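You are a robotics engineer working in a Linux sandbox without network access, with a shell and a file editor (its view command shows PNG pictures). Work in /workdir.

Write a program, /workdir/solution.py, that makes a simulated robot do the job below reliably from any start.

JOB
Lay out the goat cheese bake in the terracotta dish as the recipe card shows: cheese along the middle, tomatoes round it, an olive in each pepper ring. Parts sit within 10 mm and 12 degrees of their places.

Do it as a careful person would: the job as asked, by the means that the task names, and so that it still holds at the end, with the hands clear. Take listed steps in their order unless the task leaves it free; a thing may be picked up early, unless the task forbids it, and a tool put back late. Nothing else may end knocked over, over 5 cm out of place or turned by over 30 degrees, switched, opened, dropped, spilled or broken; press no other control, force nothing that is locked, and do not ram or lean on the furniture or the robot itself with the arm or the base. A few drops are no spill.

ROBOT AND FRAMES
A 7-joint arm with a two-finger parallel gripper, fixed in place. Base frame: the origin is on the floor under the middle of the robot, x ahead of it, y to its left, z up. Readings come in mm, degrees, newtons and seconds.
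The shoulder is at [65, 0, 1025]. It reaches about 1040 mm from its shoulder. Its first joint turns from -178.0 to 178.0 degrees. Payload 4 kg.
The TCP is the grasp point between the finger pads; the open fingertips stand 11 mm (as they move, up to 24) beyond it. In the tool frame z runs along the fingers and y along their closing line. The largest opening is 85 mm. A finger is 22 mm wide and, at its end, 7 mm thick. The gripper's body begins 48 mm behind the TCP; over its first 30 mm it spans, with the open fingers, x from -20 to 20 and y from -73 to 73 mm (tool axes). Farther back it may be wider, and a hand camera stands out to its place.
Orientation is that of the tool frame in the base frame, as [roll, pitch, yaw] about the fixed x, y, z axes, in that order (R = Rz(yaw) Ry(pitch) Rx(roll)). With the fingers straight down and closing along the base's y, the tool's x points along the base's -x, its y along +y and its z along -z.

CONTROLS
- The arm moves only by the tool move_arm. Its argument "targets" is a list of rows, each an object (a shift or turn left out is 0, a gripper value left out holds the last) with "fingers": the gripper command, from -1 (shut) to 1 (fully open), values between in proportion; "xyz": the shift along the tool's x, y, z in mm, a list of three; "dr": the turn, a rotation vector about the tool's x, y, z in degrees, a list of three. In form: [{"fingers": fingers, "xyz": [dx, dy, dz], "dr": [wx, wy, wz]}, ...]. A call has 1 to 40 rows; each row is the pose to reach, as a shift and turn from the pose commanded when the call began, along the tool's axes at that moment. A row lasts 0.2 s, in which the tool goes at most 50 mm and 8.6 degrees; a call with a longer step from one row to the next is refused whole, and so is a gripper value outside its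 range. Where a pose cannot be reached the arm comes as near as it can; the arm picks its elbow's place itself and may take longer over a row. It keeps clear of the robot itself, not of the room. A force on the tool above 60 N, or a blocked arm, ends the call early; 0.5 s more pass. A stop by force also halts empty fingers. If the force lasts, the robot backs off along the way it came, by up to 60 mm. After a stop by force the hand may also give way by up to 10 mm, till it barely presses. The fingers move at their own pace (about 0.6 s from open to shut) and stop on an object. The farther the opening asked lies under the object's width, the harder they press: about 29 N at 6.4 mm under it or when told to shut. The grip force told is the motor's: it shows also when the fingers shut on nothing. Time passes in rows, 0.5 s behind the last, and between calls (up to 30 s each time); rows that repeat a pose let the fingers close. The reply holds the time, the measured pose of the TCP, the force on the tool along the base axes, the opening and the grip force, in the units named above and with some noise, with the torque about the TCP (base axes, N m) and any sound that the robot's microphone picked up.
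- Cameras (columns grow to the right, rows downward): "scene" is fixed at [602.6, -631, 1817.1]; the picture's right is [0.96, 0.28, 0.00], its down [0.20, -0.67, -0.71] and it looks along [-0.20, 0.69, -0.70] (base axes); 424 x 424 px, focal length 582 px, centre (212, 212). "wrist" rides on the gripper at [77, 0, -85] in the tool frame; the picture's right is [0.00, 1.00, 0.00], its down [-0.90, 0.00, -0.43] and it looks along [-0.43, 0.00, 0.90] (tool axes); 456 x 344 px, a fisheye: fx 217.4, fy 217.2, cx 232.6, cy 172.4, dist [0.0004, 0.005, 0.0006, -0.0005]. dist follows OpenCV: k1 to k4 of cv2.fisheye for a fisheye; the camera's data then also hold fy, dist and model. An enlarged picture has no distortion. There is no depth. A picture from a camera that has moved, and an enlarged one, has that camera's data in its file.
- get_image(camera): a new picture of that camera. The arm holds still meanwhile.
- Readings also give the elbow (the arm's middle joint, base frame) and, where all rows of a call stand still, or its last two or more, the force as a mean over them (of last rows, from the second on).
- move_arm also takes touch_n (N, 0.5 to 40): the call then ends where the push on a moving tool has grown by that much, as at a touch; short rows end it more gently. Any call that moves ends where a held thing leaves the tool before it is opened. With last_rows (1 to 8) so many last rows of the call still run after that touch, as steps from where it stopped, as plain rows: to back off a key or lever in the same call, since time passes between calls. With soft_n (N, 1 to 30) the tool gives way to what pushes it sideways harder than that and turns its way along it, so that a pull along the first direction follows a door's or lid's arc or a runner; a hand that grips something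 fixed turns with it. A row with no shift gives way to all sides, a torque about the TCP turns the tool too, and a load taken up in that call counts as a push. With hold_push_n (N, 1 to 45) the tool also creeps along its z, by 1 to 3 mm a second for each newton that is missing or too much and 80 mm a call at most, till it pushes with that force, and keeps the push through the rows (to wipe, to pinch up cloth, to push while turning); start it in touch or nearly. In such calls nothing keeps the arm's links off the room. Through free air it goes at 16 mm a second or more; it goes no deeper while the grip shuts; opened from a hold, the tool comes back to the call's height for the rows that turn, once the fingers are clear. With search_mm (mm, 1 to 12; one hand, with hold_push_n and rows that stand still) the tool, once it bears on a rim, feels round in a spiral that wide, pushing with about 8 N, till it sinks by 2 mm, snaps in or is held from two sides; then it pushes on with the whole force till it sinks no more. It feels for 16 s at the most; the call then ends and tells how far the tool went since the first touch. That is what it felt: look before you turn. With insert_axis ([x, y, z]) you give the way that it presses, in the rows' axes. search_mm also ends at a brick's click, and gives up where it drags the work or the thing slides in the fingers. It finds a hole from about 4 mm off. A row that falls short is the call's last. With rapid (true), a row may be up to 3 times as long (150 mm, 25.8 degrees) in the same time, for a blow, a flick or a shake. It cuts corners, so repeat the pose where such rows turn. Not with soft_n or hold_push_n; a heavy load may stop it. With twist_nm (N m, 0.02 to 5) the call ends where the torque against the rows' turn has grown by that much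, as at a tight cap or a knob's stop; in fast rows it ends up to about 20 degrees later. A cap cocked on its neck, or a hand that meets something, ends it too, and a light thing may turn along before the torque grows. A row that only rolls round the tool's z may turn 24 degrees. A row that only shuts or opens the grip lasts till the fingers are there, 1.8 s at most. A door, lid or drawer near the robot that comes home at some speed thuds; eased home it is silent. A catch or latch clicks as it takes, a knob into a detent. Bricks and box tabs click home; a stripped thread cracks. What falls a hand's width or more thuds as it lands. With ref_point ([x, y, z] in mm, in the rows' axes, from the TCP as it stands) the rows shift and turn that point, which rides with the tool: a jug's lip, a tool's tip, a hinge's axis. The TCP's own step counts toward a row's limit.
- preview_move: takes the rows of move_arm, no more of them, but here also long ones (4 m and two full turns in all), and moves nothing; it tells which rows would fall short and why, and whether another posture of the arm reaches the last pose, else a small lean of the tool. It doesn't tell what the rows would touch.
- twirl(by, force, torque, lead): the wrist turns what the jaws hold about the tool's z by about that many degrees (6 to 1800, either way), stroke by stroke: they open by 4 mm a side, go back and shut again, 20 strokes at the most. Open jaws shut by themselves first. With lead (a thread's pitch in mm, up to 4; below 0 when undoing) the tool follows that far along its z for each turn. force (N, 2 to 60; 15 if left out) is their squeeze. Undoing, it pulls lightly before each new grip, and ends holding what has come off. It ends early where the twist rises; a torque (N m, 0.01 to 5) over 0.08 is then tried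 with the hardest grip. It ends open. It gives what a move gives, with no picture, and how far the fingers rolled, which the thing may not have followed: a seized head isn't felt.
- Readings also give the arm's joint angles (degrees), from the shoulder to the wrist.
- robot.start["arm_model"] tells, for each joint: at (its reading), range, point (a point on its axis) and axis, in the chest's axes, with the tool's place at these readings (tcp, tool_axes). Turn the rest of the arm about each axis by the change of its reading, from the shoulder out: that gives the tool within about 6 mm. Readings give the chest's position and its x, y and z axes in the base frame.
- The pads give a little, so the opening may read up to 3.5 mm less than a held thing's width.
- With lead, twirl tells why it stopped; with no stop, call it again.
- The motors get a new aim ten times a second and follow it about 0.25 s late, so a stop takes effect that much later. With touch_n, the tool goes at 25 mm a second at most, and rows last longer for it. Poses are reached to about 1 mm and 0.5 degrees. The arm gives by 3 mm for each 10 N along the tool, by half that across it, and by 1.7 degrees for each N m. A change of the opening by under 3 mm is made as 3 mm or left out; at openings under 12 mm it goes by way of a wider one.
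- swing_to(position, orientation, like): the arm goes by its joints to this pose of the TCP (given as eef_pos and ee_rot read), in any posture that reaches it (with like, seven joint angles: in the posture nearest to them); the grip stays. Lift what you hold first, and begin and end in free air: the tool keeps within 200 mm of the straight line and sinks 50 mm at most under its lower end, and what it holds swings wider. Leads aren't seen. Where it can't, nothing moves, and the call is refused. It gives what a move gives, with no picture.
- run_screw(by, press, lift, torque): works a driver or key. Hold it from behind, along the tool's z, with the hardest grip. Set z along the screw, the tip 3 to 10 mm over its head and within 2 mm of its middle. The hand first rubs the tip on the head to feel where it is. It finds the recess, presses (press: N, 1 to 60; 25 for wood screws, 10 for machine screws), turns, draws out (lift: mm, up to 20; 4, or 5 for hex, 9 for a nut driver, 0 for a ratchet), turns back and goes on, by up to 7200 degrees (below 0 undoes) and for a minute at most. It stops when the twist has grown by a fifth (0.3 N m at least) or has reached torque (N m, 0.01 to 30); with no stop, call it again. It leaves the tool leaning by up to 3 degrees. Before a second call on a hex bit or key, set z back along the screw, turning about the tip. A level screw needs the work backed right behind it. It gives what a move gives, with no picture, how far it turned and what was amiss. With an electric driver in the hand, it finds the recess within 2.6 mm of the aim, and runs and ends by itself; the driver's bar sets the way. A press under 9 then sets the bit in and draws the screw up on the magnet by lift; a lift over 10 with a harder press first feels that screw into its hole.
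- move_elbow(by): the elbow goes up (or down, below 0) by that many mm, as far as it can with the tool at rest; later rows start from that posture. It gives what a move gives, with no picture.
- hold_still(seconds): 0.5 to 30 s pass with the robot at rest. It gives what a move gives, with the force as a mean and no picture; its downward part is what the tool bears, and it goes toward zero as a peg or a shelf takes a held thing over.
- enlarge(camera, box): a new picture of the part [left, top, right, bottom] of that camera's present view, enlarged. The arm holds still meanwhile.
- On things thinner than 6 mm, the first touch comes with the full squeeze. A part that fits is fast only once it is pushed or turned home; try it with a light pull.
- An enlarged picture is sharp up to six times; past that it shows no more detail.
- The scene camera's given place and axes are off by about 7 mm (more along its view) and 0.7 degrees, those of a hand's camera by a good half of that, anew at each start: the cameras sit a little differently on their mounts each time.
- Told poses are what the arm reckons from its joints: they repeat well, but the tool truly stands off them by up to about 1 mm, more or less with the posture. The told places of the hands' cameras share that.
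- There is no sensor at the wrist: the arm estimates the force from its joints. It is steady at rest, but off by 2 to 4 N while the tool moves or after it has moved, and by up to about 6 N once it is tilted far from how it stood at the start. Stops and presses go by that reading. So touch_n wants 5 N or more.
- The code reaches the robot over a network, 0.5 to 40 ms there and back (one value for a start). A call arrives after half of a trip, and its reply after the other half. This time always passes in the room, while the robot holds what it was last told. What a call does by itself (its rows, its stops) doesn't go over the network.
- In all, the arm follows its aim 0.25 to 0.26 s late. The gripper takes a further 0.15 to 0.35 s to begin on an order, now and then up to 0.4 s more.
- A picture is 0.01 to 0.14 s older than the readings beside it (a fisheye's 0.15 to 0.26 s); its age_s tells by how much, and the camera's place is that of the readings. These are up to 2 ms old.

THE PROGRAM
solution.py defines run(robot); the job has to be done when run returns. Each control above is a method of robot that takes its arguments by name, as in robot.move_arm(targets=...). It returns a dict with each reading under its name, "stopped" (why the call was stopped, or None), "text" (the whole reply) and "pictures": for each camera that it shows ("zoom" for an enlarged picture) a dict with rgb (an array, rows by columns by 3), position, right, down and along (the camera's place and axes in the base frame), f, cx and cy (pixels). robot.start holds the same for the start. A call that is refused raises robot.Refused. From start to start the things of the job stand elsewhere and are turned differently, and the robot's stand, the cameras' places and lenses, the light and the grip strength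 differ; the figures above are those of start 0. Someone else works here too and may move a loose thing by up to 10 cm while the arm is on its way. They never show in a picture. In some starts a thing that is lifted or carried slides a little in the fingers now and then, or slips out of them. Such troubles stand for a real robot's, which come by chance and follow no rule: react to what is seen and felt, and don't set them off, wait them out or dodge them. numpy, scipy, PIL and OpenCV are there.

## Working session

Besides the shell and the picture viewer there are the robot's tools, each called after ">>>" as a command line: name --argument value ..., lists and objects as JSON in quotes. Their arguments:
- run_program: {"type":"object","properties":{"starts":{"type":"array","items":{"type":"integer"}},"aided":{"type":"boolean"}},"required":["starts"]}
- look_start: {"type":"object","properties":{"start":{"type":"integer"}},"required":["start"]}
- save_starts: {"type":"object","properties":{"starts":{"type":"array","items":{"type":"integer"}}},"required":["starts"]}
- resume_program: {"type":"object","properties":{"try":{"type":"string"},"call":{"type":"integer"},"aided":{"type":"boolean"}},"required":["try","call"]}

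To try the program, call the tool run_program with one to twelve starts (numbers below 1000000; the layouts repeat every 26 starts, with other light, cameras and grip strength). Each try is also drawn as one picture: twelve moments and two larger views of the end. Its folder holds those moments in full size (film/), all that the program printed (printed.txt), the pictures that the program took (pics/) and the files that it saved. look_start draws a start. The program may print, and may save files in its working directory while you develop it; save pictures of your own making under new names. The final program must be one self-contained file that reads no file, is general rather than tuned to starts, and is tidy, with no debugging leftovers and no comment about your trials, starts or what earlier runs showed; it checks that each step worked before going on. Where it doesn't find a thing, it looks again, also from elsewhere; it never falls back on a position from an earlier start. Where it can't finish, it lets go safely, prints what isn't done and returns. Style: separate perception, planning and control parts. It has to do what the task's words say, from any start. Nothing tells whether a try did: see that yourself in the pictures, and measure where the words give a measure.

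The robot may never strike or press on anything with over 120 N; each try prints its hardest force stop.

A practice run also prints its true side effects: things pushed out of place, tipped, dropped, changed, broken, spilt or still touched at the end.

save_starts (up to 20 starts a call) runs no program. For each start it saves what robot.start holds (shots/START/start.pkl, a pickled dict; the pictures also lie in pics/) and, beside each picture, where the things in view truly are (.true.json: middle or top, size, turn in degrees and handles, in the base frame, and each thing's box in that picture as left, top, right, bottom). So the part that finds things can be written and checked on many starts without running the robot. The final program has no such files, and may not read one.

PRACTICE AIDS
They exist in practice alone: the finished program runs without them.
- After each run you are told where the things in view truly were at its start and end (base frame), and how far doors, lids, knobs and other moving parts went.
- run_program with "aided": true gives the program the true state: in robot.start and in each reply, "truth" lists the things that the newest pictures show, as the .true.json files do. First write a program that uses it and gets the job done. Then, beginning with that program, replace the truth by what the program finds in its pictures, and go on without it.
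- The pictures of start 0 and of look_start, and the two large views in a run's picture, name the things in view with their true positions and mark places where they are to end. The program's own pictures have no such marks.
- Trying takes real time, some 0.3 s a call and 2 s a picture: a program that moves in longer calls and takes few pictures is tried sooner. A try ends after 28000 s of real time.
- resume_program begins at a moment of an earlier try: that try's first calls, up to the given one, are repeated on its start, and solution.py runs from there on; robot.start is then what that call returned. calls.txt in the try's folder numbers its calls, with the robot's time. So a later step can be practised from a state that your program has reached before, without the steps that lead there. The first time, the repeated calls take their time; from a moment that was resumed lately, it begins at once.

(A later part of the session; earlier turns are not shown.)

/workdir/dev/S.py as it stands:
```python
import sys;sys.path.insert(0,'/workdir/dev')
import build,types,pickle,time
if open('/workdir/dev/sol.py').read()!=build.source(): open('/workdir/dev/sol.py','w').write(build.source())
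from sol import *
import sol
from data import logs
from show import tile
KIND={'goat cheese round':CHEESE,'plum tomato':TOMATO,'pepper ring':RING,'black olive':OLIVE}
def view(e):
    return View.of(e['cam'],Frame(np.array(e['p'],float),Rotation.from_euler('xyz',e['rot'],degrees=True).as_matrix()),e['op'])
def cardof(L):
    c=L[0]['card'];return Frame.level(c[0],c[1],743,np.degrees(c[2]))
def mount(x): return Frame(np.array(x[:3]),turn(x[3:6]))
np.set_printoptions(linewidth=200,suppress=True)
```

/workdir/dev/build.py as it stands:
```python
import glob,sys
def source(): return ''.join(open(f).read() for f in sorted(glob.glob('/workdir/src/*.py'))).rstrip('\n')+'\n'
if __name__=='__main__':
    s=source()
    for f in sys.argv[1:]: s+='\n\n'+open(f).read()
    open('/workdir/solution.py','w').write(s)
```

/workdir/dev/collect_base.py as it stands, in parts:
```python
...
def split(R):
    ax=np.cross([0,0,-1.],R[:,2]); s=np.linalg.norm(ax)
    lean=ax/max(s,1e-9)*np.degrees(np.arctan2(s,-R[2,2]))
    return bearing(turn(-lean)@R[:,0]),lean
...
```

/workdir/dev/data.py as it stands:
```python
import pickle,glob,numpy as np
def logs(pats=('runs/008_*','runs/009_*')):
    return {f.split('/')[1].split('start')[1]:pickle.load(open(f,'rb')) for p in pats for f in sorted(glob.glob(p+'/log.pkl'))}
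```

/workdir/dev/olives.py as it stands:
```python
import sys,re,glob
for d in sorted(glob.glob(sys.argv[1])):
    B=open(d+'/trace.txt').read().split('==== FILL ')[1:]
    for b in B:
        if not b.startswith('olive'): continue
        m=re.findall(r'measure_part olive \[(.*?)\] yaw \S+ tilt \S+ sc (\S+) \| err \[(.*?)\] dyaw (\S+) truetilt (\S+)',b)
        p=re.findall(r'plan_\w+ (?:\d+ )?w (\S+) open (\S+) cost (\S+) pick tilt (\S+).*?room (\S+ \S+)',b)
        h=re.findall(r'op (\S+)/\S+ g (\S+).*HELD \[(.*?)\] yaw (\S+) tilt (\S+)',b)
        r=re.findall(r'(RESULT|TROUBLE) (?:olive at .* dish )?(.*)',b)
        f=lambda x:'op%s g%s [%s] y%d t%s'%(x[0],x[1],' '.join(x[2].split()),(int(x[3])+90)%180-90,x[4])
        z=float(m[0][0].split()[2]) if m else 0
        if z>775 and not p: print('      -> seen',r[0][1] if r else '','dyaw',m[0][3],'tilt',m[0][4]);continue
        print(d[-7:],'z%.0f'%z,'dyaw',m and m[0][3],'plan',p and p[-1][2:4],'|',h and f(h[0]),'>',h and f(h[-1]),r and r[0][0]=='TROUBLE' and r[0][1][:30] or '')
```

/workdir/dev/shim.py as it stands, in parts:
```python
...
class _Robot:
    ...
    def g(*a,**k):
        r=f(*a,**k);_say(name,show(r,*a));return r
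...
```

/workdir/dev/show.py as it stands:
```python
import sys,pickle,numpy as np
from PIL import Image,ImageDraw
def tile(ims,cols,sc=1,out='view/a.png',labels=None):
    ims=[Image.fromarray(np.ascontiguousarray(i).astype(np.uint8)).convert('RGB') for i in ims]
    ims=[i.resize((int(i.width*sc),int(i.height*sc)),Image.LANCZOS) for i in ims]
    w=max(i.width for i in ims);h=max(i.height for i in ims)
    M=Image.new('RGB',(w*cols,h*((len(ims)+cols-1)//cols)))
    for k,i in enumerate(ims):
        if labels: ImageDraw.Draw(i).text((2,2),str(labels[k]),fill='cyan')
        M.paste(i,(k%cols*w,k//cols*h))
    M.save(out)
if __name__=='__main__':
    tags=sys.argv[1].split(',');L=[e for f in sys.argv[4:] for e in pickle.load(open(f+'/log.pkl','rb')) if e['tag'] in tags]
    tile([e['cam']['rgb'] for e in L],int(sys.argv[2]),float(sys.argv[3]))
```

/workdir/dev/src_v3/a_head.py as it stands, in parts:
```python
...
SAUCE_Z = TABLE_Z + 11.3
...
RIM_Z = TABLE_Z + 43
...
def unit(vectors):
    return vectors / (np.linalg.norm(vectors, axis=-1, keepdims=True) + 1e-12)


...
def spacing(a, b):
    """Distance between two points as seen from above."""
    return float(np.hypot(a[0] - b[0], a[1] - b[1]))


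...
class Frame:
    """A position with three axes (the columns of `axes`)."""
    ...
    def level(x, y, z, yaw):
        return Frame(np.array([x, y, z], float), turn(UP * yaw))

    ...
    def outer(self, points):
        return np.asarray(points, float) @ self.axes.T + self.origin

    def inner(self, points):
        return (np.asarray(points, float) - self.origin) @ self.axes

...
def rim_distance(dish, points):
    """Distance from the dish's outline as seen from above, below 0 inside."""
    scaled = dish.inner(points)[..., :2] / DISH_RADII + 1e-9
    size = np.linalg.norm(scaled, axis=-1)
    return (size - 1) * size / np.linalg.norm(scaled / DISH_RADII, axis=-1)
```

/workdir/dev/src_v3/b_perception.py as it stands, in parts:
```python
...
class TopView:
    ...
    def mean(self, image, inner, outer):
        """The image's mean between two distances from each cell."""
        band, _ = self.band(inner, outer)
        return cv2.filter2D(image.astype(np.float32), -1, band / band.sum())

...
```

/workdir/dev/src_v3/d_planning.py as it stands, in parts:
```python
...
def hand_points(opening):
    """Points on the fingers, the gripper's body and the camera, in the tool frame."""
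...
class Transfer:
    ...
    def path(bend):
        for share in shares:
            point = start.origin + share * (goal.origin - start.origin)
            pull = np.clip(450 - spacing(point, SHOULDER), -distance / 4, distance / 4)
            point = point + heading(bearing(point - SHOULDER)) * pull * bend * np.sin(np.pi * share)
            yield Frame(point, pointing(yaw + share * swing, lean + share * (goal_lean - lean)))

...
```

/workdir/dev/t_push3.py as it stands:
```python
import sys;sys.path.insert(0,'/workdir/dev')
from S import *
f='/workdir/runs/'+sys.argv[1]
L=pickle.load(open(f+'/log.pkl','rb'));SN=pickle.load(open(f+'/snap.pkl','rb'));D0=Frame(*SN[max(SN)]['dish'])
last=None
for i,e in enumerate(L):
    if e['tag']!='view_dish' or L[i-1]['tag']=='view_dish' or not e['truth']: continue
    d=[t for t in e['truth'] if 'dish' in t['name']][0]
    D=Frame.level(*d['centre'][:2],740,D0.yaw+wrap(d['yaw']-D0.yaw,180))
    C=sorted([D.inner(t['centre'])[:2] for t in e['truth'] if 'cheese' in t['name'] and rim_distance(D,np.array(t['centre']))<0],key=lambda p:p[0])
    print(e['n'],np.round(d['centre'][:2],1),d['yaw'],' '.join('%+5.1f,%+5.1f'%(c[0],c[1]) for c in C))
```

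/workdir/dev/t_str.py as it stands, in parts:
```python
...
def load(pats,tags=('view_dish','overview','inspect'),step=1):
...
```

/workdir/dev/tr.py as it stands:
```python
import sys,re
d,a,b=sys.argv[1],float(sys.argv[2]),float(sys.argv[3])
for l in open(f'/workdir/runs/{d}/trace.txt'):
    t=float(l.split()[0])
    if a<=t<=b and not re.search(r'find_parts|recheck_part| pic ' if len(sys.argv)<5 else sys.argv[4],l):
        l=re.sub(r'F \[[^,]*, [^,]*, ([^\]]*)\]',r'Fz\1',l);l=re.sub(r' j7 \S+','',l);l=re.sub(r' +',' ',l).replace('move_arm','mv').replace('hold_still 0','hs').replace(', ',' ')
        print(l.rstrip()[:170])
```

```bash
cd /workdir; python3 dev/tr.py 045_start39 600 730 'find_parts| pic |mv \d+ \[.*op 85|hs ' | head -80
```

```text
 600.3 #358 mv 3 [461.7 41.2 782.2] Fz0.0 op 16.8/13.4 g 12.2 HELD [-1.9 -0.4 21.2] yaw -2 tilt 1
 601.3 #359 hs [461.7 41.2 782.2] Fz0.0 op 16.8/13.4 g 12.1 HELD [-1.9 -0.4 21.2] yaw -2 tilt 1
 602.9 #360 mv 5 [461.1 41.0 790.0] Fz-0.8 op 16.8/13.4 g 12.8 HELD [-1.2 0.3 22. ] yaw -2 tilt 1
 604.4 #361 mv 5 [462.0 41.3 833.2] Fz-0.4 op 16.8/13.4 g 12.8 HELD [-2.2 -0.2 21.2] yaw -2 tilt 1
 608.9 #362 mv 20 [338.3 405.6 831.8] Fz0.6 op 16.8/13.4 g 12.9 HELD [-1.7 0.2 21.8] yaw -2 tilt 2
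 610.8 #363 mv 7 [312.8 478.9 831.8] Fz-0.2 op 16.8/13.4 g 12.3 HELD [-1.4 0.4 21.8] yaw -1 tilt 1
 610.8 measure_dish [349.6 433.4] -50.8 | err [0.6 1.4] 0.2 sup 0.88
 613.2 #365 mv 9 T [312.4 479.3 807.3] Fz0.6 op 16.8/13.4 g 12.6 HELD [-2. 0.5 21.3] yaw -1 tilt 1
 614.7 #366 mv 3 [312.1 479.7 808.1] Fz1.1 op 22.1/22.3 g 0.0
 615.7 #367 hs [312.1 479.7 808.1] Fz1.1 op 22.1/22.3 g 0.1
 617.2 #368 mv 5 [311.7 479.4 847.2] Fz0.3 op 22.1/22.3 g 0.1
 618.4 #369 mv 3 [312.1 479.7 853.9] Fz-1.2 op 22.1/22.3 g 0.1
 622.1 #370 mv 16 [311.8 376.8 947.2] Fz-0.1 op 85.1/85.0 g 0.0
 622.1 measure_dish [349.9 432.7] -50.4 | err [0.9 0.7] 0.6 sup 0.74
 623.9 #373 mv 6 [395.9 320.7 947.9] Fz-0.3 op 85.1/85.0 g 0.1
 623.9 recheck_part cheese [314.6 479.4 761.3] yaw -0 tilt 0 sc 0.44 | err [-0.4 0.4 0.3] dyaw 0 truetilt 0
 623.9 recheck_part cheese [350.4 432.5 762.2] yaw -0 tilt 0 sc 0.64 | err [ 1.4 -0.5 1.2] dyaw 0 truetilt 0
 623.9 recheck_part cheese [384.1 385.5 761.7] yaw -0 tilt 0 sc 0.52 | err [1.1 0.5 0.7] dyaw 0 truetilt 0
 623.9 recheck_part tomato [344.5 524.4 767.8] yaw -35 tilt 0 sc 0.78 | err [ 1.5 0.4 -0.2] dyaw -1 truetilt 0
 623.9 recheck_part tomato [439.1 410.1 767.5] yaw -67 tilt 0 sc 0.71 | err [ 2.1 0.1 -0.5] dyaw -0 truetilt 0
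 623.9 recheck_part tomato [398.3 473.2 767.4] yaw -50 tilt 0 sc 0.69 | err [ 1.3 0.2 -0.6] dyaw 1 truetilt 0
 623.9 recheck_part tomato [262.9 456.9 767.9] yaw -64 tilt 0 sc 0.55 | err [ 2.9 -0.1 -0.1] dyaw 3 truetilt 0
 623.9 recheck_part tomato [356.8 343.6 767.5] yaw -35 tilt 0 sc 0.58 | err [ 1.8 0.6 -0.5] dyaw 1 truetilt 0
 623.9 recheck_part tomato [304.1 394.3 767.7] yaw -49 tilt 0 sc 0.62 | err [ 2.1 0.3 -0.3] dyaw 1 truetilt 0
 623.9 recheck_part pepper [312.2 479. 777.1] yaw 0 tilt 0 sc 0.59 | err [ 1.2 -0. 1.1] dyaw 0 truetilt 0
 623.9 recheck_part pepper [350.8 432. 776.7] yaw 0 tilt 0 sc 0.62 | err [0.8 0. 0.7] dyaw 0 truetilt 0
 623.9 recheck_part pepper [389. 386.4 776.4] yaw 0 tilt 0 sc 0.72 | err [1. 0.4 0.4] dyaw 0 truetilt 0
 623.9 recheck_part olive [312.4 479.8 785.7] yaw -50 tilt 0 sc 0.10 | err [-2.6 1.8 5.7] dyaw 6 truetilt 0
 623.9 RESULT olive at (-60 0) in the dish [5.8 0. ]
 623.9 ==== FILL olive at (-60 0) in the dish after call 374
 627.5 #375 mv 8 [275.9 411.6 875.4] Fz-0.2 op 85.1/85.0 g 0.0
 629.0 #378 mv 5 [342.4 377.7 876.2] Fz-0.5 op 85.1/85.0 g 0.0
 629.0 measure_part olive [316.7 477.5 779.9] yaw 122 tilt 0 sc 0.72 | err [ 1.7 -0.5 -0.1] dyaw -2 truetilt 0
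 629.0 plan_transfer NONE
 629.0 plan_detour 4 NONE
 629.0 plan_transfer w 17.6 open 33.6 cost 0.0/0.3 pick tilt 0 tw 59 put tilt 0 tw 2 room 10.6 22.3 nb 0
 629.0 plan_transfer w 41.0 open 57.0 cost 0.0/0.8 pick tilt 0 tw -18 put tilt 0 tw 2 room 4.5 9.2 nb 1
 629.0 plan_transfer NONE
 629.0 plan_transfer NONE
 629.0 plan_transfer NONE
 629.0 plan_transfer w 17.6 open 33.6 cost 0.0/0.3 pick tilt 0 tw 59 put tilt 0 tw 2 room 10.6 22.3 nb 0
 629.0 plan_transfer w 41.0 open 57.0 cost 0.0/0.8 pick tilt 0 tw -18 put tilt 0 tw 2 room 4.5 9.2 nb 1
 629.0 plan_transfer NONE
 654.5 #380 mv 6 [275.9 410.3 931.8] Fz-0.2 op 85.1/85.0 g 0.0
 656.3 #383 mv 6 [366.2 365.2 931.5] Fz0.2 op 85.1/85.0 g 0.1
 656.3 measure_part pepper [312.6 479. 776.3] yaw 0 tilt 0 sc 0.82 | err [1.6 0. 0.3] dyaw 0 truetilt 0
 656.3 plan_transfer w 41.0 open 57.0 cost 0.0/1.1 pick tilt 0 tw -18 put tilt 0 tw 2 room 4.2 9.2 nb 0
 658.5 #385 mv 7 [312.3 478.9 850.6] Fz0.7 op 57.3/57.0 g 0.0
 659.7 #386 mv 3 [313.2 479.0 850.7] Fz0.7 op 57.3/57.0 g 0.0
 659.7 recheck_part pepper [313.1 478.5 776.6] yaw 0 tilt 0 sc 0.88 | err [ 2.1 -0.5 0.6] dyaw 0 truetilt 0
 662.9 #388 mv 13 T [312.2 479.2 795.8] Fz0.9 op 57.3/57.0 g 0.0
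 664.4 #389 mv 3 [312.2 479.2 795.8] Fz1.2 op 38.4/36.4 g 7.7 HELD [ 1.1 2.8 15.8] yaw 79 tilt 0
 665.4 #390 hs [312.2 479.2 795.8] Fz1.1 op 38.4/36.4 g 7.5 HELD [ 1.1 2.8 15.8] yaw 79 tilt 0
 666.9 #391 mv 5 [312.2 479.1 804.1] Fz-0.3 op 38.4/36.4 g 7.6 HELD [-0.2 -0.1 19.1] yaw 167 tilt 0
 668.2 #392 mv 4 [312.5 479.6 827.3] Fz-0.3 op 38.4/36.4 g 7.3 HELD [-0.8 0.1 19.3] yaw 167 tilt 0
 672.8 #393 mv 20 [589.8 95.1 826.2] Fz0.1 op 38.4/36.4 g 7.7 HELD [-0.8 0.1 19.2] yaw 167 tilt 0
 675.1 #394 mv 9 [671.9 -18.1 826.1] Fz-0.4 op 38.4/36.4 g 7.4 HELD [-0.9 -0.1 19.1] yaw 167 tilt 0
 679.2 #395 mv 18 T [673.5 -16.9 764.4] Fz1.2 op 38.4/36.4 g 7.4 HELD [-0.5 0.1 19.4] yaw 167 tilt 0
 680.5 #396 mv 3 [673.5 -16.9 764.5] Fz1.3 op 44.0/43.9 g 0.1
 681.5 #397 hs [673.5 -16.9 764.5] Fz1.3 op 44.0/43.9 g 0.1
 683.1 #398 mv 5 [673.5 -16.5 804.9] Fz0.0 op 44.0/43.9 g 0.0
 684.4 #399 mv 4 [674.1 -16.7 853.4] Fz-1.2 op 44.0/43.9 g 0.1
 689.1 #400 mv 21 [279.9 410.6 869.1] Fz0.5 op 84.8/85.0 g 0.0
 690.7 #403 mv 5 [345.3 375.2 870.5] Fz0.1 op 84.8/85.0 g 0.2
 690.7 measure_part olive [316.5 477.7 779.9] yaw 124 tilt 0 sc 0.83 | err [ 1.5 -0.3 -0.1] dyaw -0 truetilt 0
 690.7 plan_transfer w 17.6 open 33.6 cost 0.0/0.3 pick tilt 0 tw 61 put tilt 0 tw -4 room 10.6 22.3 nb 0
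 694.1 #405 mv 13 [316.4 477.8 856.5] Fz0.8 op 33.3/33.6 g 0.1
 695.2 #406 mv 3 [316.4 477.8 856.5] Fz0.4 op 33.3/33.6 g 0.1
 695.2 recheck_part olive [317.2 479.1 780. ] yaw 125 tilt 0 sc 0.91 | err [ 2.2 1.1 -0. ] dyaw 1 truetilt 0
 698.6 #408 mv 14 T [316.1 477.5 800.8] Fz1.7 op 33.3/33.6 g 0.1
 700.1 #409 mv 3 [316.1 477.5 800.9] Fz1.8 op 16.8/13.4 g 16.5 HELD [ 0.4 0.2 20.9] yaw 0 tilt 2
 701.1 #410 hs [316.1 477.5 800.9] Fz1.8 op 16.8/13.4 g 15.8 HELD [ 0.4 0.2 20.9] yaw 0 tilt 2
 702.6 #411 mv 5 [316.1 477.4 808.8] Fz0.1 op 16.8/13.4 g 15.9 HELD [ 0.5 0.2 20.8] yaw 0 tilt 2
 704.0 #412 mv 4 [316.4 477.3 833.0] Fz-1.0 op 16.8/13.4 g 15.5 HELD [ 0.8 0.1 21. ] yaw 0 tilt 2
 708.6 #413 mv 20 [557.7 82.0 832.9] Fz0.4 op 16.8/13.4 g 16.2 HELD [ 0.4 0.1 20.9] yaw 1 tilt 2
 710.1 #414 mv 5 [587.2 35.1 833.4] Fz-0.2 op 16.8/13.4 g 16.5 HELD [ 0.9 0.1 21.4] yaw 1 tilt 2
 713.7 #415 mv 15 T [586.5 34.5 782.6] Fz-0.1 op 16.8/13.4 g 15.5 HELD [ 1.4 0.5 21.6] yaw 0 tilt 2
 715.2 #416 mv 3 [586.5 34.5 782.6] Fz0.0 op 22.7/22.3 g 0.0
 716.2 #417 hs [586.5 34.5 782.6] Fz0.0 op 22.7/22.3 g 0.0
 717.7 #418 mv 5 [586.2 34.2 822.6] Fz-1.6 op 22.7/22.3 g 0.0Exception ignored on flushing sys.stdout:
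BrokenPipeError: [Errno 32] Broken pipe
```

```bash
cd /workdir; cat > dev/t_ol.py <<'E'
import sys,re,glob,numpy as np
rows=[]
for d in sorted(sum([glob.glob('/workdir/runs/'+p) for p in sys.argv[1:]],[])):
    try: B=open(d+'/trace.txt').read().split('==== FILL ')[1:]
    except: continue
    for a,b in zip(B,B[1:]):
        if not(a.startswith('olive') and b.startswith('olive')): continue
        r=re.findall(r'recheck_part olive \[\s*\S+\s+\S+\s+(\S+)\s*\] yaw (\S+) .*err \[(.*?)\] dyaw (\S+)',a)
        h=re.findall(r'op (\S+)/\S+ g (\S+).*HELD \[(.*?)\] yaw (\S+) tilt (\S+)',a)
        m=re.findall(r'measure_part olive \[\s*\S+\s+\S+\s+(\S+)\s*\] yaw (\S+) tilt \S+ sc (\S+) \| err \[(.*?)\] dyaw (\S+) truetilt (\S+)',b)
        dd=re.findall(r'measure_dish \[.*?\] (\S+) \| err \[.*?\] (\S+)',a)
        if not(h and m and dd and 'RESULT olive' in a and 'None' not in a.split('RESULT')[-1]) or float(m[0][0])<775: continue
        dy=float(dd[-1][0])-float(dd[-1][1]);w=lambda x:(x+90)%180-90
        true=w(float(m[0][1])-float(m[0][4])-dy);p=re.findall(r'plan_transfer w \S+ open \S+ cost (\S+)/\S+ pick tilt (\S+)',a)
        hx=[float(x) for x in h[-1][2].split()]
        rows.append((true,float(m[0][4]),w(float(h[-1][3])),*hx,float(h[-1][1]),float(p[-1][0]) if p else -1,float(m[0][2])))
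R=np.array(rows);np.set_printoptions(suppress=True,linewidth=200,precision=2)
print(len(R),'true mean/sd',R[:,0].mean(),R[:,0].std(),'meas err',R[:,1].mean(),R[:,1].std(),np.abs(R[:,1]).max(),'held',R[:,2].mean(),R[:,2].std())
print(np.sort(np.abs(R[:,0])).round()[::-1][:30]);print('drop-turn',np.sort(R[:,0]-R[:,2]).round())
print(np.corrcoef(R.T)[0]);print(np.corrcoef(np.abs(R[:,0]-R[:,2]),np.abs(R.T))[0])
E
python3 dev/t_ol.py '045_*' '034_*' '030_*' '025_*' '040_*' '039_*'
```

```text
132 true mean/sd -1.628787878787879 6.262448576006497 meas err -0.7424242424242424 9.873918208579374 73.0 held -0.696969696969697 3.5225236174432335
[23. 22. 22. 21. 21. 21. 17. 13. 12. 11. 11. 10.  9.  9.  8.  8.  7.  7.  7.  7.  6.  6.  6.  6.  5.  5.  5.  5.  5.  5.]
drop-turn [-28.  -8.  -8.  -8.  -7.  -7.  -6.  -6.  -5.  -5.  -5.  -4.  -4.  -4.  -4.  -4.  -4.  -4.  -4.  -4.  -4.  -4.  -4.  -3.  -3.  -3.  -3.  -3.  -3.  -3.  -3.  -3.  -3.  -3.  -3.  -3.  -3.  -3.  -3.
  -3.  -3.  -3.  -3.  -3.  -3.  -3.  -3.  -3.  -3.  -3.  -3.  -3.  -2.  -2.  -2.  -2.  -2.  -2.  -2.  -2.  -2.  -2.  -2.  -2.  -2.  -2.  -2.  -2.  -2.  -2.  -2.  -2.  -2.  -2.  -2.  -2.  -2.  -2.
  -2.  -2.  -2.  -1.  -1.  -1.  -1.  -1.  -1.  -1.  -1.  -1.  -1.  -1.  -1.  -1.  -1.  -1.  -1.  -1.  -1.  -1.  -1.  -1.  -1.   0.   0.   0.   0.   0.   0.   0.   0.   0.   0.   0.   1.   1.   1.
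   1.   2.   2.   2.   4.   6.   6.   8.  15.  21.  21.  23.  23.  23.  25.]
[ 1.    0.01  0.28  0.06  0.15  0.07  0.02  0.09 -0.04]
[ 1.    0.78  0.03  0.24  0.   -0.03  0.15 -0.08  0.16 -0.04]
```

```bash
cd /workdir; for r in 025 030 034 045; do python3 dev/t_ol.py "${r}_*" | head -3; done;  python3 dev/olives.py 'runs/045_*' | cut -c1-170 | head -70
```

```text
24 true mean/sd -3.2083333333333335 3.378598904213928 meas err 0.125 1.7633419974582356 4.0 held -0.9166666666666666 1.8689717910004837
[11.  9.  8.  6.  5.  5.  5.  5.  4.  4.  4.  3.  3.  3.  3.  3.  3.  3.  2.  1.  1.  1.  1.  0.]
drop-turn [-8. -6. -5. -4. -4. -4. -4. -3. -3. -3. -3. -2. -2. -2. -2. -1. -1. -1.  0.  0.  0.  0.  1.  2.]
44 true mean/sd -2.409090909090909 4.820968319455137 meas err -1.8409090909090908 7.29863991631997 43.0 held 0.45454545454545453 5.483257763636445
[21. 12. 10.  9.  8.  7.  7.  6.  5.  5.  5.  5.  4.  4.  4.  4.  4.  4.  4.  3.  3.  3.  3.  3.  3.  3.  2.  2.  2.  2.]
drop-turn [-28.  -8.  -8.  -7.  -7.  -6.  -5.  -4.  -4.  -4.  -3.  -3.  -3.  -3.  -3.  -3.  -3.  -3.  -3.  -2.  -2.  -2.  -2.  -2.  -2.  -2.  -2.  -2.  -2.  -1.  -1.  -1.  -1.  -1.  -1.  -1.  -1.   0.   0.
25 true mean/sd 3.64 10.556059870993533 meas err 0.52 20.238814194512486 73.0 held -1.28 1.149608629055993
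[23. 22. 22. 21. 21. 17. 13.  7.  6.  5.  5.  5.  5.  4.  3.  3.  3.  3.  3.  3.  3.  2.  2.  2.  2.]
drop-turn [-5. -4. -4. -3. -3. -3. -3. -3. -2. -2. -2. -2. -2. -1. -1.  2.  4.  6. 15. 21. 21. 23. 23. 23. 25.]
39 true mean/sd -3.1538461538461537 2.3916356546381574 meas err -0.8461538461538461 1.5938738736328262 8.0 held -1.4871794871794872 1.6466250623592125
[11.  7.  6.  5.  5.  5.  5.  5.  5.  4.  4.  4.  4.  4.  4.  4.  4.  4.  4.  4.  3.  3.  3.  3.  3.  2.  2.  2.  2.  2.]
drop-turn [-4. -4. -4. -3. -3. -3. -3. -3. -3. -3. -3. -3. -3. -3. -2. -2. -2. -2. -2. -2. -2. -2. -2. -2. -1. -1. -1. -1. -1. -1. -1. -1. -1.  0.  0.  0.  1.  2.  6.]
start35 z761 dyaw -1 plan ('0.0/3.6', '0') | op16.7 g7.8 [-0.2 0. 20.9] y-2 t4 > op16.7 g8.2 [0.3 0.1 21.4] y-2 t3 
      -> seen [2.3 6.2] dyaw -1 tilt 0
start35 z749 dyaw -0 plan ('0.0/3.7', '0') | op16.7 g8.5 [-0.3 -0.3 21.5] y-1 t4 > op16.7 g8.8 [0. -0.3 21.4] y0 t4 
      -> seen [2.6 3.7] dyaw -2 tilt 0
start35 z749 dyaw -2 plan ('4.5/18.3', '0') | op19.4 g7.7 [5.2 0.4 21.6] y45 t1 > op19.4 g7.5 [5.4 -0.1 21.] y45 t1 
start35 z749 dyaw 1 plan ('0.0/3.4', '0') | op16.7 g9.8 [0.4 -0. 20.7] y0 t2 > op16.7 g9.7 [0.9 0.4 21.4] y-1 t3 
      -> seen [2.6 5.7] dyaw -4 tilt 0
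start39 z761 dyaw 1 plan ('0.0/3.7', '0') | op16.8 g12.2 [-1.9 -0.4 21.2] y-2 t1 > op16.8 g12.6 [-2. 0.5 21.3] y-1 t1 
start39 z780 dyaw -2 plan ('0.0/0.3', '0') | op38.4 g7.7 [1.1 2.8 15.8] y79 t0 > op16.8 g15.5 [1.4 0.5 21.6] y0 t2 
start39 z761 dyaw 0 plan ('0.0/3.7', '0') | op16.8 g12.6 [0.1 0.4 21.9] y0 t1 > op16.8 g13.1 [-0.8 -0.1 21.6] y0 t1 
      -> seen [3.1 3.5] dyaw -1 tilt 0
start39 z761 dyaw 0 plan ('0.0/3.9', '0') | op16.8 g15.4 [-0.2 0.1 21.1] y-2 t3 > op16.8 g14.9 [-0.7 0.5 21.4] y-2 t3 
start39 z780 dyaw -2 plan ('0.0/0.4', '0') | op38.4 g7.9 [2. 1.8 15.6] y49 t0 > op16.8 g11.6 [0.8 0.2 20.9] y-4 t0 
start39 z749 dyaw 1 plan ('0.0/3.8', '0') | op16.8 g12.7 [0.3 -0.5 21.] y-2 t3 > op16.8 g12.1 [-0.3 0.5 21.8] y-3 t3 
      -> seen [6.9 5.3] dyaw -1 tilt 0
start39 z749 dyaw 1 plan ('0.0/3.9', '0') | op16.8 g12.3 [-1.3 -0.3 20.9] y-2 t2 > op16.8 g12.5 [-1.5 0.3 21.3] y-2 t2 
      -> seen [4.7 4.6] dyaw -0 tilt 0
start40 z761 dyaw 1 plan ('0.0/3.8', '0') | op16.9 g11.5 [2.4 0.1 20.3] y-2 t1 > op16.9 g11.5 [1.4 0.5 21.5] y-2 t1 
      -> seen [1.6 6.2] dyaw -1 tilt 0
start40 z749 dyaw -2 plan ('1.5/12.6', '0') | op16.9 g13.9 [5.7 0.5 21.] y2 t2 > op16.9 g14.2 [5.8 0.8 21.] y2 t2 
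      -> seen [3.4 0.2] dyaw 0 tilt 0
start40 z749 dyaw 1 plan ('6.5/17.0', '0') | op21.3 g11.6 [-5.5 -0.4 20.4] y-78 t3 > op21.3 g11.9 [-5.2 0.6 20.7] y-77 t3 
start40 z749 dyaw 1 plan ('0.0/4.1', '0') | op16.9 g11.1 [0.5 -0.5 21.9] y-3 t1 > op16.9 g11.1 [0. 0.7 21.9] y-3 t1 
start40 z780 dyaw -1 plan ('0.0/0.4', '0') | op38.5 g9.1 [1.1 -0.6 16.2] y-66 t0 > op38.5 g9.2 [1. -0.6 19.7] y50 t0 stopped on the way: stopped in
start40 z749 dyaw -0 plan ('0.0/4.0', '0') | op16.9 g12.1 [1.6 -0.1 22.2] y0 t2 > op16.9 g12.2 [1.1 -0.4 21.6] y0 t2 
      -> seen [2.2 3.2] dyaw -0 tilt 0
start41 z761 dyaw 1 plan ('0.0/4.3', '0') | op16.8 g15.4 [1.5 -0.3 21.1] y-1 t2 > op16.8 g14.8 [0.9 0.3 20.2] y-1 t2 
      -> seen [3.  4.3] dyaw -0 tilt 0
start41 z749 dyaw 1 plan ('0.0/4.4', '0') | op16.8 g14.0 [0.1 -0.3 20.9] y-2 t4 > op16.4 g14.0 [0.4 -0.1 21.4] y-2 t4 
      -> seen [3.6 6.2] dyaw -0 tilt 0
start41 z749 dyaw 8 plan ('7.9/26.8', '8') | op19.9 g3.8 [-2.7 0.3 23.] y-84 t76 > op19.9 g4.1 [-2.3 0.2 23.3] y-85 t77 
start41 z749 dyaw 10 plan ('0.0/3.9', '0') | op16.4 g13.9 [1. -0.3 19.2] y-6 t48 > op16.4 g14.1 [0.9 -0.4 19.5] y-6 t48 
      -> seen [3.  6.2] dyaw -2 tilt 54
start42 z761 dyaw 0 plan ('0.0/4.1', '0') | op16.6 g14.8 [-0.2 0.2 20.9] y0 t1 > op16.6 g15.0 [0.1 -0.5 22.1] y-1 t1 
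      -> seen [1.8 1.3] dyaw -1 tilt 0
start42 z749 dyaw 1 plan ('1.4/6.2', '8') | op16.3 g10.1 [-0.2 0.4 22.8] y-1 t0 > op16.0 g9.4 [-0.4 0.1 23.8] y-1 t1 
      -> seen [0.7 0.4] dyaw 0 tilt 0
start42 z749 dyaw 1 plan ('0.0/7.3', '0') | op16.6 g14.9 [-0.4 0.1 21.7] y-1 t1 > op16.6 g14.5 [0.3 -0.2 21.] y-1 t1 
      -> seen [2.1 3.9] dyaw -0 tilt 0
start43 z761 dyaw 1 plan ('0.0/3.8', '0') | op16.8 g14.2 [1. -0.2 21.7] y-1 t1 > op16.8 g14.0 [0.1 0.2 21.8] y-1 t1 
      -> seen [0.6 3.6] dyaw -1 tilt 0
start43 z749 dyaw 1 plan ('1.5/5.4', '0') | op16.8 g14.2 [-3.9 -0.3 21.8] y-1 t2 > op16.8 g14.8 [-4.6 0.1 21.1] y-1 t2 
      -> seen [3.  5.6] dyaw -1 tilt 0
start43 z749 dyaw -0 plan ('0.0/4.0', '0') | op16.8 g13.9 [0.4 -0. 21.] y0 t1 > op16.8 g14.2 [-0.4 -0.1 22.1] y0 t0 
      -> seen [0.9 0.7] dyaw 1 tilt 0
start44 z761 dyaw 1 plan ('0.0/3.8', '0') | op16.8 g8.1 [-0.1 0.2 22.1] y-1 t2 > op16.8 g8.0 [0.1 0.1 21.4] y-1 t1 
      -> seen [0.7 3.7] dyaw -0 tilt 0
start44 z749 dyaw 1 plan ('0.0/4.2', '0') | op17.2 g7.8 [0.5 0.6 20.4] y-1 t3 > op17.2 g7.3 [-0.5 -0. 21.5] y-2 t2 
      -> seen [2.  3.7] dyaw -0 tilt 0
start44 z749 dyaw 1 plan ('0.0/40.4', '0') | op15.6 g5.1 [5. 0.2 25.8] y7 t1 > op15.6 g5.6 [4.8 0.1 25.7] y7 t0 something is in the way of the
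start44 z749 dyaw 2 plan ('0.0/42.5', '0') | op15.2 g3.2 [5.3 0.1 26.7] y6 t4 > op15.2 g3.1 [5. -0.1 26.8] y6 t4 the olive slipped out
start44 z749 dyaw 1 plan ('0.0/44.4', '0') | op15.2 g4.1 [-4.5 -0.3 25.5] y7 t4 > op14.4 g3.9 [-3.8 -0.4 26.] y6 t12 something is in the way of the
start44 z749 dyaw 2 plan ('0.0/47.9', '0') | op15.2 g4.5 [-6.1 0.1 25.1] y6 t1 > op15.2 g4.0 [-6.1 -0.8 25.7] y6 t3 something is in the way of the
      -> seen the olive at (60, 0) in the dish is not there dyaw -7 tilt 4
      -> seen the olive at (60, 0) in the dish is not there dyaw -72 tilt 4
      -> seen the olive could not be made out dyaw -67 tilt 4
      -> seen the olive could not be made out dyaw -1 tilt 4
      -> seen the olive could not be made out dyaw -4 tilt 4
      -> seen the olive could not be made out dyaw 6 tilt 4
      -> seen the olive at (60, 0) in the dish is not there dyaw -68 tilt 4
      -> seen the olive could not be made out dyaw 61 tilt 4
start44 z780 dyaw -85 plan ('0.0/0.0', '0') | [] > [] no room or reach to move the o
      -> seen the olive at (60, 0) in the dish is not there dyaw -83 tilt 4
start44 z780 dyaw -72 plan ('0.0/0.0', '0') | [] > [] no room or reach to move the o
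      -> seen the olive at (60, 0) in the dish is not there dyaw -73 tilt 4
start44 z780 dyaw -78 plan ('0.0/0.0', '0') | [] > [] no room or reach to move the o
      -> seen the olive at (60, 0) in the dish is not there dyaw 78 tilt 4
start44 z780 dyaw -73 plan ('0.0/0.0', '0') | [] > [] no room or reach to move the o
      -> seen the olive at (60, 0) in the dish is not there dyaw -65 tilt 4
start45 z749 dyaw 0 plan ('0.0/3.9', '0') | op16.8 g11.4 [-1.9 -0.4 21.2] y-1 t1 > op16.8 g10.8 [-2. -0.6 21.3] y-2 t1 
```

```bash
cd /workdir; python3 dev/t_push3.py 045_start47 | head -14;  python3 dev/tr.py 045_start47 527 545 'find_parts| pic |mv \d+ \[.*op 85|hs |tomato' | head -30; python3 dev/tr.py 045_start40 795 905 'find_parts| pic |mv \d+ \[.*op 85|hs |recheck' | head -60
```

```text
46 [271. 444.] 47.0 -58.8, -1.5
73 [271. 444.] 47.0 -58.8, -1.5  +0.7, -0.7
86 [271. 444.] 47.0 -58.8, -1.5  +0.7, -0.7
113 [271. 444.] 47.0 -58.8, -1.5  +0.7, -0.7 +60.8, -0.7
138 [271. 444.] 47.0 -58.2, -6.5  +0.7, -0.7 +60.8, -0.7
163 [271. 444.] 47.0 -58.2, -6.5  +0.7, -0.7 +60.8, -2.1
188 [271. 444.] 47.0 -58.2, -6.5  +0.7, -0.7 +60.8, -2.1
213 [271. 444.] 47.0 -57.5, -5.8  +0.7, -0.7 +60.8, -2.1
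238 [271. 444.] 47.0 -57.5, -5.8  +0.7, -0.7 +60.1, +0.0
263 [271. 444.] 47.0 -57.5, -5.8  +0.7, -0.7 +60.1, +0.0
288 [271. 444.] 47.0 -57.5, -5.8  +0.7, -0.7 +60.1, +0.0
314 [271. 444.] 47.0 -57.5, -5.8  +0.7, -0.7 +60.1, +0.0
363 [271. 444.] 47.0  +0.7, -0.7 +60.1, +0.0
390 [271. 444.] 47.0 -60.9, -0.7  +0.7, -0.7 +60.1, +0.0
 528.1 #316 mv 6 [334.8 339.6 947.6] Fz0.6 op 85.2/85.0 g 0.0
 528.1 recheck_part cheese [238.7 396.6 761.4] yaw 0 tilt 0 sc 0.54 | err [ 2.7 -1.4 0.4] dyaw 0 truetilt 0
 528.1 recheck_part cheese [273.4 443.4 761.5] yaw -0 tilt 0 sc 0.71 | err [ 1.4 -0.6 0.5] dyaw 0 truetilt 0
 528.1 recheck_part cheese [312.9 487.4 761.7] yaw 0 tilt 0 sc 0.55 | err [ 0.9 -0.6 0.7] dyaw 0 truetilt 0
 528.1 recheck_part pepper [231.6 399. 776.2] yaw 0 tilt 0 sc 0.80 | err [ 0.6 -0. 0.2] dyaw 0 truetilt 0
 528.1 recheck_part pepper [272.8 443.1 776.6] yaw -118 tilt 0 sc 0.72 | err [0.8 0.1 0.6] dyaw 0 truetilt 0
 528.1 measure_part pepper [272.8 443.1 776.3] yaw 0 tilt 0 sc 0.72 | err [0.8 0.1 0.3] dyaw 0 truetilt 0
 528.1 RESULT pepper ring at (0 0) in the dish [0.7 0. ]
 528.1 ==== FILL cheese round at (-60 0) in the dish after call 317
 531.0 #318 mv 7 [208.8 326.7 915.7] Fz-0.1 op 85.2/85.0 g 0.0
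 532.9 #321 mv 6 [301.2 285.8 915.9] Fz-1.7 op 85.2/85.0 g 0.0
 532.9 measure_part cheese [238.5 396.8 761.3] yaw 0 tilt 0 sc 0.76 | err [ 2.5 -1.2 0.3] dyaw 0 truetilt 0
 534.9 #323 mv 6 [203.0 328.2 931.8] Fz-3.0 op 85.2/85.0 g 0.1
 536.7 #326 mv 6 [295.8 289.7 930.2] Fz-0.7 op 85.2/85.0 g 0.1
 536.7 measure_part pepper [231.7 398.6 776.3] yaw -0 tilt 0 sc 0.90 | err [ 0.7 -0.4 0.3] dyaw 0 truetilt 0
 536.7 plan_transfer w 41.0 open 57.0 cost 0.0/0.1 pick tilt 0 tw 38 put tilt 0 tw -1 room 6.0 9.2 nb 1
 539.3 #328 mv 9 [231.3 398.8 851.0] Fz-1.2 op 57.2/57.0 g 0.0
 540.4 #329 mv 3 [231.4 398.9 851.2] Fz-1.2 op 57.2/57.0 g 0.0
 540.4 recheck_part pepper [231.9 399. 776.4] yaw -0 tilt 0 sc 0.92 | err [ 0.9 -0. 0.4] dyaw 0 truetilt 0
 543.8 #331 mv 14 T [232.1 398.3 795.0] Fz0.7 op 57.2/57.0 g 0.2
 795.8 #467 mv 6 [446.4 -30.5 947.2] Fz1.1 op 84.8/85.0 g 0.0
 795.8 RESULT olive at (60 0) in the dish [5.8 0. ]
 795.8 ==== FILL olive at (60 0) in the dish after call 468
 798.9 #469 mv 5 [419.5 18.1 876.0] Fz1.6 op 84.8/85.0 g 0.0
 800.5 #472 mv 5 [422.6 -57.5 874.8] Fz3.1 op 84.8/85.0 g 0.1
 800.5 measure_part olive [496.3 18.4 779.9] yaw 83 tilt 0 sc 0.86 | err [-1.7 -1.6 -0.1] dyaw -1 truetilt 0
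 800.5 plan_transfer NONE
 800.5 plan_detour 4 NONE
 800.5 plan_transfer NONE
 800.5 plan_transfer w 17.6 open 33.6 cost 0.0/0.5 pick tilt 0 tw 80 put tilt 0 tw -1 room 9.7 22.3 nb 0
 800.5 plan_transfer w 41.0 open 57.0 cost 0.0/0.5 pick tilt 0 tw -33 put tilt 0 tw -1 room 4.8 9.2 nb 1
 800.5 plan_transfer NONE
 800.5 plan_transfer NONE
 800.5 plan_transfer NONE
 800.5 plan_transfer w 17.6 open 33.6 cost 0.0/0.5 pick tilt 0 tw 80 put tilt 0 tw -1 room 9.7 22.3 nb 0
 800.5 plan_transfer w 41.0 open 57.0 cost 0.0/0.5 pick tilt 0 tw -33 put tilt 0 tw -1 room 4.8 9.2 nb 1
 800.5 plan_transfer NONE
 832.3 #474 mv 6 [419.8 17.1 931.7] Fz1.8 op 84.8/85.0 g 0.1
 834.1 #477 mv 6 [424.0 -83.7 931.2] Fz1.9 op 84.8/85.0 g 0.1
 834.1 measure_part pepper [496.6 20.3 776.3] yaw 0 tilt 0 sc 0.80 | err [-1.4 -0.7 0.3] dyaw 0 truetilt 0
 834.1 plan_transfer w 41.0 open 57.0 cost 0.0/0.4 pick tilt 0 tw -33 put tilt 0 tw -1 room 5.1 9.2 nb 0
 836.6 #479 mv 8 [496.8 20.1 850.6] Fz2.3 op 56.7/57.0 g 0.0
 837.7 #480 mv 3 [496.9 20.1 850.7] Fz1.5 op 56.7/57.0 g 0.0
 841.0 #482 mv 13 T [496.7 20.0 795.9] Fz2.2 op 56.7/57.0 g 0.0
 843.3 #483 mv 3 [496.7 20.0 796.2] Fz2.2 op 38.5/36.4 g 9.1 HELD [ 1.1 -0.6 16.2] yaw 114 tilt 0
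 844.3 #484 hs [496.7 20.0 796.2] Fz2.2 op 38.5/36.4 g 9.5 HELD [ 1.1 -0.6 16.2] yaw 114 tilt 0
 845.6 #485 mv 4 [496.5 20.3 803.5] Fz1.6 op 38.5/36.4 g 9.5 HELD [ 0.6 0.1 19.5] yaw -130 tilt 0
 847.0 #486 mv 4 [496.8 19.9 827.7] Fz2.6 op 38.5/36.4 g 9.2 HELD [ 1. -0.6 19.7] yaw -130 tilt 0
 850.9 #487 mv 21 [482.2 -357.7 827.6] Fz1.4 op 35.1/36.4 g 0.1 stopped in row 17: the held thing left the tool; the command
 852.2 #488 mv 3 [482.1 -357.8 827.6] Fz1.4 op 41.1/40.6 g 0.0
 853.2 #489 hs [482.1 -357.8 827.7] Fz1.3 op 41.1/40.6 g 0.1
 854.8 #490 mv 5 [482.3 -358.3 867.5] Fz0.9 op 41.1/40.6 g 0.1
 854.8 TROUBLE stopped on the way: stopped in row 17: the held thing left the tool; the commanded pose is now the measured one
 858.8 #491 mv 17 [427.3 68.7 948.2] Fz2.7 op 85.3/85.0 g 0.0
 858.8 measure_dish [494.4 80.7] -89.2 | err [-1.6 -1.3] -0.2 sup 0.71
 860.6 #494 mv 6 [446.2 -30.2 946.8] Fz1.4 op 85.3/85.0 g 0.0
 860.6 ==== FILL pepper ring at (60 0) in the dish after call 495
 863.5 #496 mv 6 [419.3 15.5 870.3] Fz2.8 op 85.3/85.0 g 0.1
 865.1 #499 mv 5 [421.4 -58.6 869.7] Fz2.3 op 85.3/85.0 g 0.0
 865.1 measure_part olive [495.9 18.5 779.9] yaw 83 tilt 0 sc 0.89 | err [-2.1 -1.5 -0.1] dyaw -1 truetilt 0
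 865.1 plan_transfer w 17.6 open 33.6 cost 0.0/0.5 pick tilt 0 tw 81 put tilt 0 tw 1 room 9.6 22.3 nb 0
 869.6 #501 mv 17 [496.9 18.0 855.9] Fz1.8 op 33.5/33.6 g 0.0
 870.8 #502 mv 3 [495.4 18.3 856.4] Fz1.9 op 33.5/33.6 g 0.0
 874.2 #504 mv 14 T [496.3 19.1 801.7] Fz1.8 op 33.5/33.6 g 0.1
 875.9 #505 mv 3 [496.3 19.1 801.8] Fz1.7 op 16.9/13.4 g 12.2 HELD [ 1.1 0.5 21.8] yaw -1 tilt 3
 877.0 #506 hs [496.3 19.1 801.8] Fz1.8 op 16.9/13.4 g 12.6 HELD [ 1.1 0.5 21.8] yaw -1 tilt 3
 878.5 #507 mv 5 [496.3 18.0 809.3] Fz2.1 op 16.9/13.4 g 12.5 HELD [ 1.2 0.5 21.3] yaw -1 tilt 3
 879.9 #508 mv 4 [495.6 20.1 833.1] Fz2.3 op 16.9/13.4 g 12.5 HELD [ 1.1 0.3 21.1] yaw -1 tilt 3
 884.4 #509 mv 20 [517.9 -415.1 832.3] Fz1.3 op 16.9/13.4 g 12.3 HELD [ 1.4 0.3 21.3] yaw -1 tilt 4
 886.0 #510 mv 5 [520.5 -467.2 832.1] Fz1.8 op 16.9/13.4 g 12.1 HELD [ 1. 0.3 22.1] yaw -1 tilt 4
 890.1 #511 mv 18 T [520.1 -467.0 770.3] Fz2.7 op 16.9/13.4 g 12.2 HELD [ 1.4 0.1 21.3] yaw -1 tilt 4
 891.7 #512 mv 3 [520.1 -466.7 770.3] Fz2.4 op 22.9/22.4 g 0.1
 892.7 #513 hs [520.1 -466.7 770.4] Fz2.2 op 22.9/22.4 g 0.0
 894.3 #514 mv 5 [520.4 -466.7 810.2] Fz2.4 op 22.9/22.4 g 0.0
 895.6 #515 mv 4 [520.2 -466.3 853.3] Fz1.0 op 22.9/22.4 g 0.0
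 900.2 #516 mv 20 [426.9 67.6 947.4] Fz2.2 op 85.3/85.0 g 0.1
 900.2 measure_dish [494.5 81.1] -89.1 | err [-1.5 -0.9] -0.1 sup 0.71
 902.1 #519 mv 6 [447.0 -29.2 946.7] Fz1.0 op 85.3/85.0 g 0.0
 902.1 RESULT pepper ring at (60 0) in the dish None
 902.1 ==== FILL pepper ring at (60 0) in the dish after call 520
```

```bash
cd /workdir; cat > dev/t_push4.py <<'E'
import sys;sys.path.insert(0,'/workdir/dev')
from S import *
import glob,re
for f in sorted(sum([glob.glob('/workdir/runs/'+p) for p in sys.argv[1:]],[])):
    L=pickle.load(open(f+'/log.pkl','rb'));txt=open(f+'/trace.txt').read()
    for i,e in enumerate(L):
        if e['tag']!='transfer' or not e['truth'] or not 33<e['op']<38.5: continue
        tool=Frame(np.array(e['p'],float),Rotation.from_euler('xyz',e['rot'],degrees=True).as_matrix())
        m=re.search(r'#%d move_arm \d+ T \[(.*?)\] F \[(.*?)\].*j7 \S+ (.{5}).*\n.*#%d move_arm \d+  \[(.*?)\] F \[(.*?)\].*\n.*hold_still.*op (\S+)/'%(e['n']+1,e['n']+2),txt)
        if not m or i+3>=len(L) or L[i+1]['tag']!='view_dish': continue
        p0,f0,p1,f1=(np.array(eval(m[k])) for k in (1,2,4,5));op=float(m[6])
        prev=[g for g in L[:i] if g['tag']=='view_dish'][-2]
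        A=[np.array(t['centre']) for t in prev['truth'] if 'cheese' in t['name']];B=[np.array(t['centre']) for t in L[i+2]['truth'] if 'cheese' in t['name']]
        d=[t for t in L[i+1]['truth'] if 'dish' in t['name']][0];D=Frame.level(*d['centre'][:2],740,d['yaw'])
        if not A or not B or abs(D.inner(p0)[0])<40: continue
        a=min(A,key=lambda c:spacing(c,p1));b=min(B,key=lambda c:spacing(c,a));u=tool.axes[:,1]*np.sign(tool.axes[:,1]@(a-p1))
        pts=Frame(p0,tool.axes).outer(hand_points(op));low=pts[pts[:,2]<771.3+1]
        if not len(low): continue
        rim=rim_distance(D,pts);wall=np.maximum.reduce([rim,pts[:,2]-RIM_Z,np.interp(pts[:,2],[SAUCE_Z,RIM_Z],[-10,-5])-rim]).min()
        print(f[-7:],'cheese %4.1f wall %4.1f push %4.1f depth %.0f roll %3.0f drift %4.1f dz %4.1f F %4.1f %4.1f'%(np.hypot(*(low-a).T[:2]).min()-24,wall,(b-a)[:2]@unit((a-p1)[:2]),771.3-pts[:,2].min(),np.degrees(u[2]),(p1-p0)@u,(p1-p0)[2],f0@u,f1@u),m[3])
E
python3 dev/t_push4.py '045_*' | sort -k5 -n
```

```text
start46 cheese  2.0 wall -0.1 push -0.8 depth 15 roll  10 drift  0.9 dz  0.3 F  1.5  2.8  HELD
start46 cheese  2.0 wall  0.2 push  1.4 depth 8 roll  -0 drift  1.1 dz -0.4 F  0.2  2.4  HELD
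start39 cheese  0.3 wall  0.4 push  0.8 depth 13 roll  10 drift  1.6 dz  0.5 F  1.0  2.8 stopp
start41 cheese  1.1 wall  0.4 push -0.5 depth 12 roll  10 drift  0.5 dz -0.2 F  1.8  3.1  HELD
start47 cheese -1.4 wall  0.4 push  0.9 depth 12 roll  10 drift  1.3 dz  0.6 F -0.5  3.1 stopp
start45 cheese -2.0 wall  0.5 push  1.0 depth 9 roll  10 drift  1.3 dz  0.1 F  2.1  4.5 stopp
start41 cheese  1.5 wall  0.7 push  0.0 depth 12 roll  10 drift  1.2 dz -0.4 F  2.9  4.6  HELD
start43 cheese  1.3 wall  0.8 push  0.0 depth 12 roll   9 drift  1.2 dz  0.3 F -1.3  0.0  HELD
start42 cheese  1.4 wall  1.0 push  4.9 depth 7 roll  -0 drift  1.2 dz -0.7 F -0.9  1.7  HELD
start40 cheese  0.5 wall  1.1 push  3.2 depth 8 roll  -0 drift  1.3 dz  0.5 F -0.9  3.5 stopp
start47 cheese -0.1 wall  1.1 push  2.2 depth 8 roll   0 drift  1.4 dz  0.0 F -0.3  1.2  HELD
start40 cheese  2.2 wall  1.3 push  4.1 depth 8 roll  -0 drift  1.8 dz  0.3 F -0.4  2.3  HELD
start49 cheese  1.6 wall  1.3 push  2.8 depth 8 roll   0 drift  1.0 dz -0.1 F  0.4  2.6  HELD
start39 cheese  0.0 wall  1.4 push  4.5 depth 8 roll  -0 drift  1.3 dz -0.5 F -0.8  2.8  HELD
start39 cheese -1.3 wall  1.5 push  4.1 depth 8 roll  -0 drift  1.5 dz  0.1 F  1.7  2.4  HELD
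start35 cheese  1.2 wall  1.6 push  1.9 depth 8 roll   0 drift  1.4 dz  0.1 F  1.3  3.2 stopp
start46 cheese  1.3 wall  1.6 push  4.1 depth 8 roll  -0 drift  1.1 dz -0.8 F  0.8  3.1  HELD
start48 cheese -0.9 wall  1.6 push  3.6 depth 8 roll  -0 drift  0.6 dz -0.3 F  1.2  4.5  HELD
start35 cheese -0.8 wall  1.7 push  5.7 depth 8 roll   0 drift  1.6 dz  0.3 F -0.8  4.5  HELD
start35 cheese -2.3 wall  1.9 push  5.1 depth 7 roll  -0 drift  1.5 dz -0.5 F -0.1  1.5  HELD
start43 cheese -2.3 wall  1.9 push  4.5 depth 9 roll  -0 drift  0.8 dz  0.3 F -0.2  1.6  HELD
start45 cheese -0.1 wall  2.0 push  2.8 depth 9 roll  -0 drift  1.3 dz -0.2 F  2.3  2.7  HELD
start42 cheese -1.6 wall  2.1 push  4.5 depth 8 roll   0 drift  1.7 dz  0.1 F  1.1  3.5  HELD
start39 cheese  1.7 wall  2.2 push  0.0 depth 8 roll  -0 drift  1.9 dz -0.6 F  0.1  2.0  HELD
start48 cheese  3.1 wall  2.2 push  2.2 depth 7 roll  -0 drift  0.7 dz -0.6 F  2.1  2.8  HELD
start44 cheese -0.5 wall  2.3 push  4.0 depth 8 roll  -0 drift  1.9 dz  0.5 F  0.0  1.3  HELD
start49 cheese -2.1 wall  2.3 push  4.2 depth 8 roll  -0 drift  1.6 dz -0.1 F -0.1  1.9  HELD
start42 cheese  1.4 wall  2.4 push  0.0 depth 8 roll   0 drift  0.8 dz -0.4 F -0.1  2.0 stopp
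start41 cheese -1.0 wall  2.6 push  4.5 depth 8 roll   0 drift  1.0 dz  0.1 F -0.4  2.7  HELD
start44 cheese  5.4 wall  2.6 push  0.0 depth 4 roll  -0 drift  0.0 dz  0.0 F -0.3 -0.4 stopp
start45 cheese -0.9 wall  2.6 push  5.8 depth 10 roll   0 drift  1.1 dz -0.9 F -1.5  1.8  HELD
start49 cheese  2.3 wall  2.6 push  0.0 depth 6 roll   0 drift  1.1 dz -0.2 F  2.1  4.0  HELD
start47 cheese  0.2 wall  2.7 push  4.9 depth 10 roll   0 drift  1.2 dz -0.4 F -0.6  1.2  HELD
start49 cheese  1.0 wall  2.7 push  4.1 depth 8 roll   0 drift  0.7 dz  0.5 F -0.2  3.0 stopp
start43 cheese  1.4 wall  2.9 push  3.1 depth 8 roll  -0 drift  1.3 dz -0.6 F  0.3  3.7  HELD
start43 cheese -0.5 wall  3.0 push  2.2 depth 8 roll   0 drift  1.1 dz -0.3 F  1.2  3.9  HELD
start40 cheese -0.0 wall  3.1 push  1.9 depth 8 roll   0 drift  0.1 dz  0.0 F -1.7 -0.1  HELD
start45 cheese  1.6 wall  3.1 push  0.0 depth 9 roll   0 drift  0.5 dz  0.0 F -3.0 -1.1  HELD
start46 cheese -0.5 wall  3.1 push  2.2 depth 8 roll   0 drift  0.8 dz -0.9 F  0.4  0.8  HELD
start48 cheese -1.4 wall  3.1 push  5.8 depth 8 roll  -0 drift  0.8 dz  0.1 F -1.6  1.4 stopp
start41 cheese -2.4 wall  3.2 push  5.0 depth 8 roll  -0 drift -0.0 dz  0.2 F  1.8  1.9  HELD
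start48 cheese -1.9 wall  3.2 push  5.4 depth 7 roll   0 drift  0.9 dz  0.3 F -3.7  0.3 stopp
start42 cheese  1.1 wall  3.3 push  2.2 depth 8 roll  -0 drift  0.6 dz  0.3 F  2.1  3.6  HELD
start47 cheese  0.2 wall  3.4 push  1.4 depth 8 roll   0 drift  0.5 dz  0.0 F  1.0  1.7  HELD
start44 cheese -2.2 wall  3.7 push  1.4 depth 10 roll   0 drift  0.5 dz  0.1 F -0.7  1.5  HELD
start40 cheese -0.3 wall  4.0 push  1.0 depth 8 roll  -0 drift -0.0 dz  0.1 F  0.0  0.2  HELD
start44 cheese  0.9 wall  4.1 push  1.4 depth 10 roll  -0 drift  0.6 dz  0.3 F -1.0  1.9  HELD
start35 cheese  3.4 wall  5.0 push  0.0 depth 1 roll  -0 drift  0.5 dz -0.2 F  0.8  1.1 stopp
```

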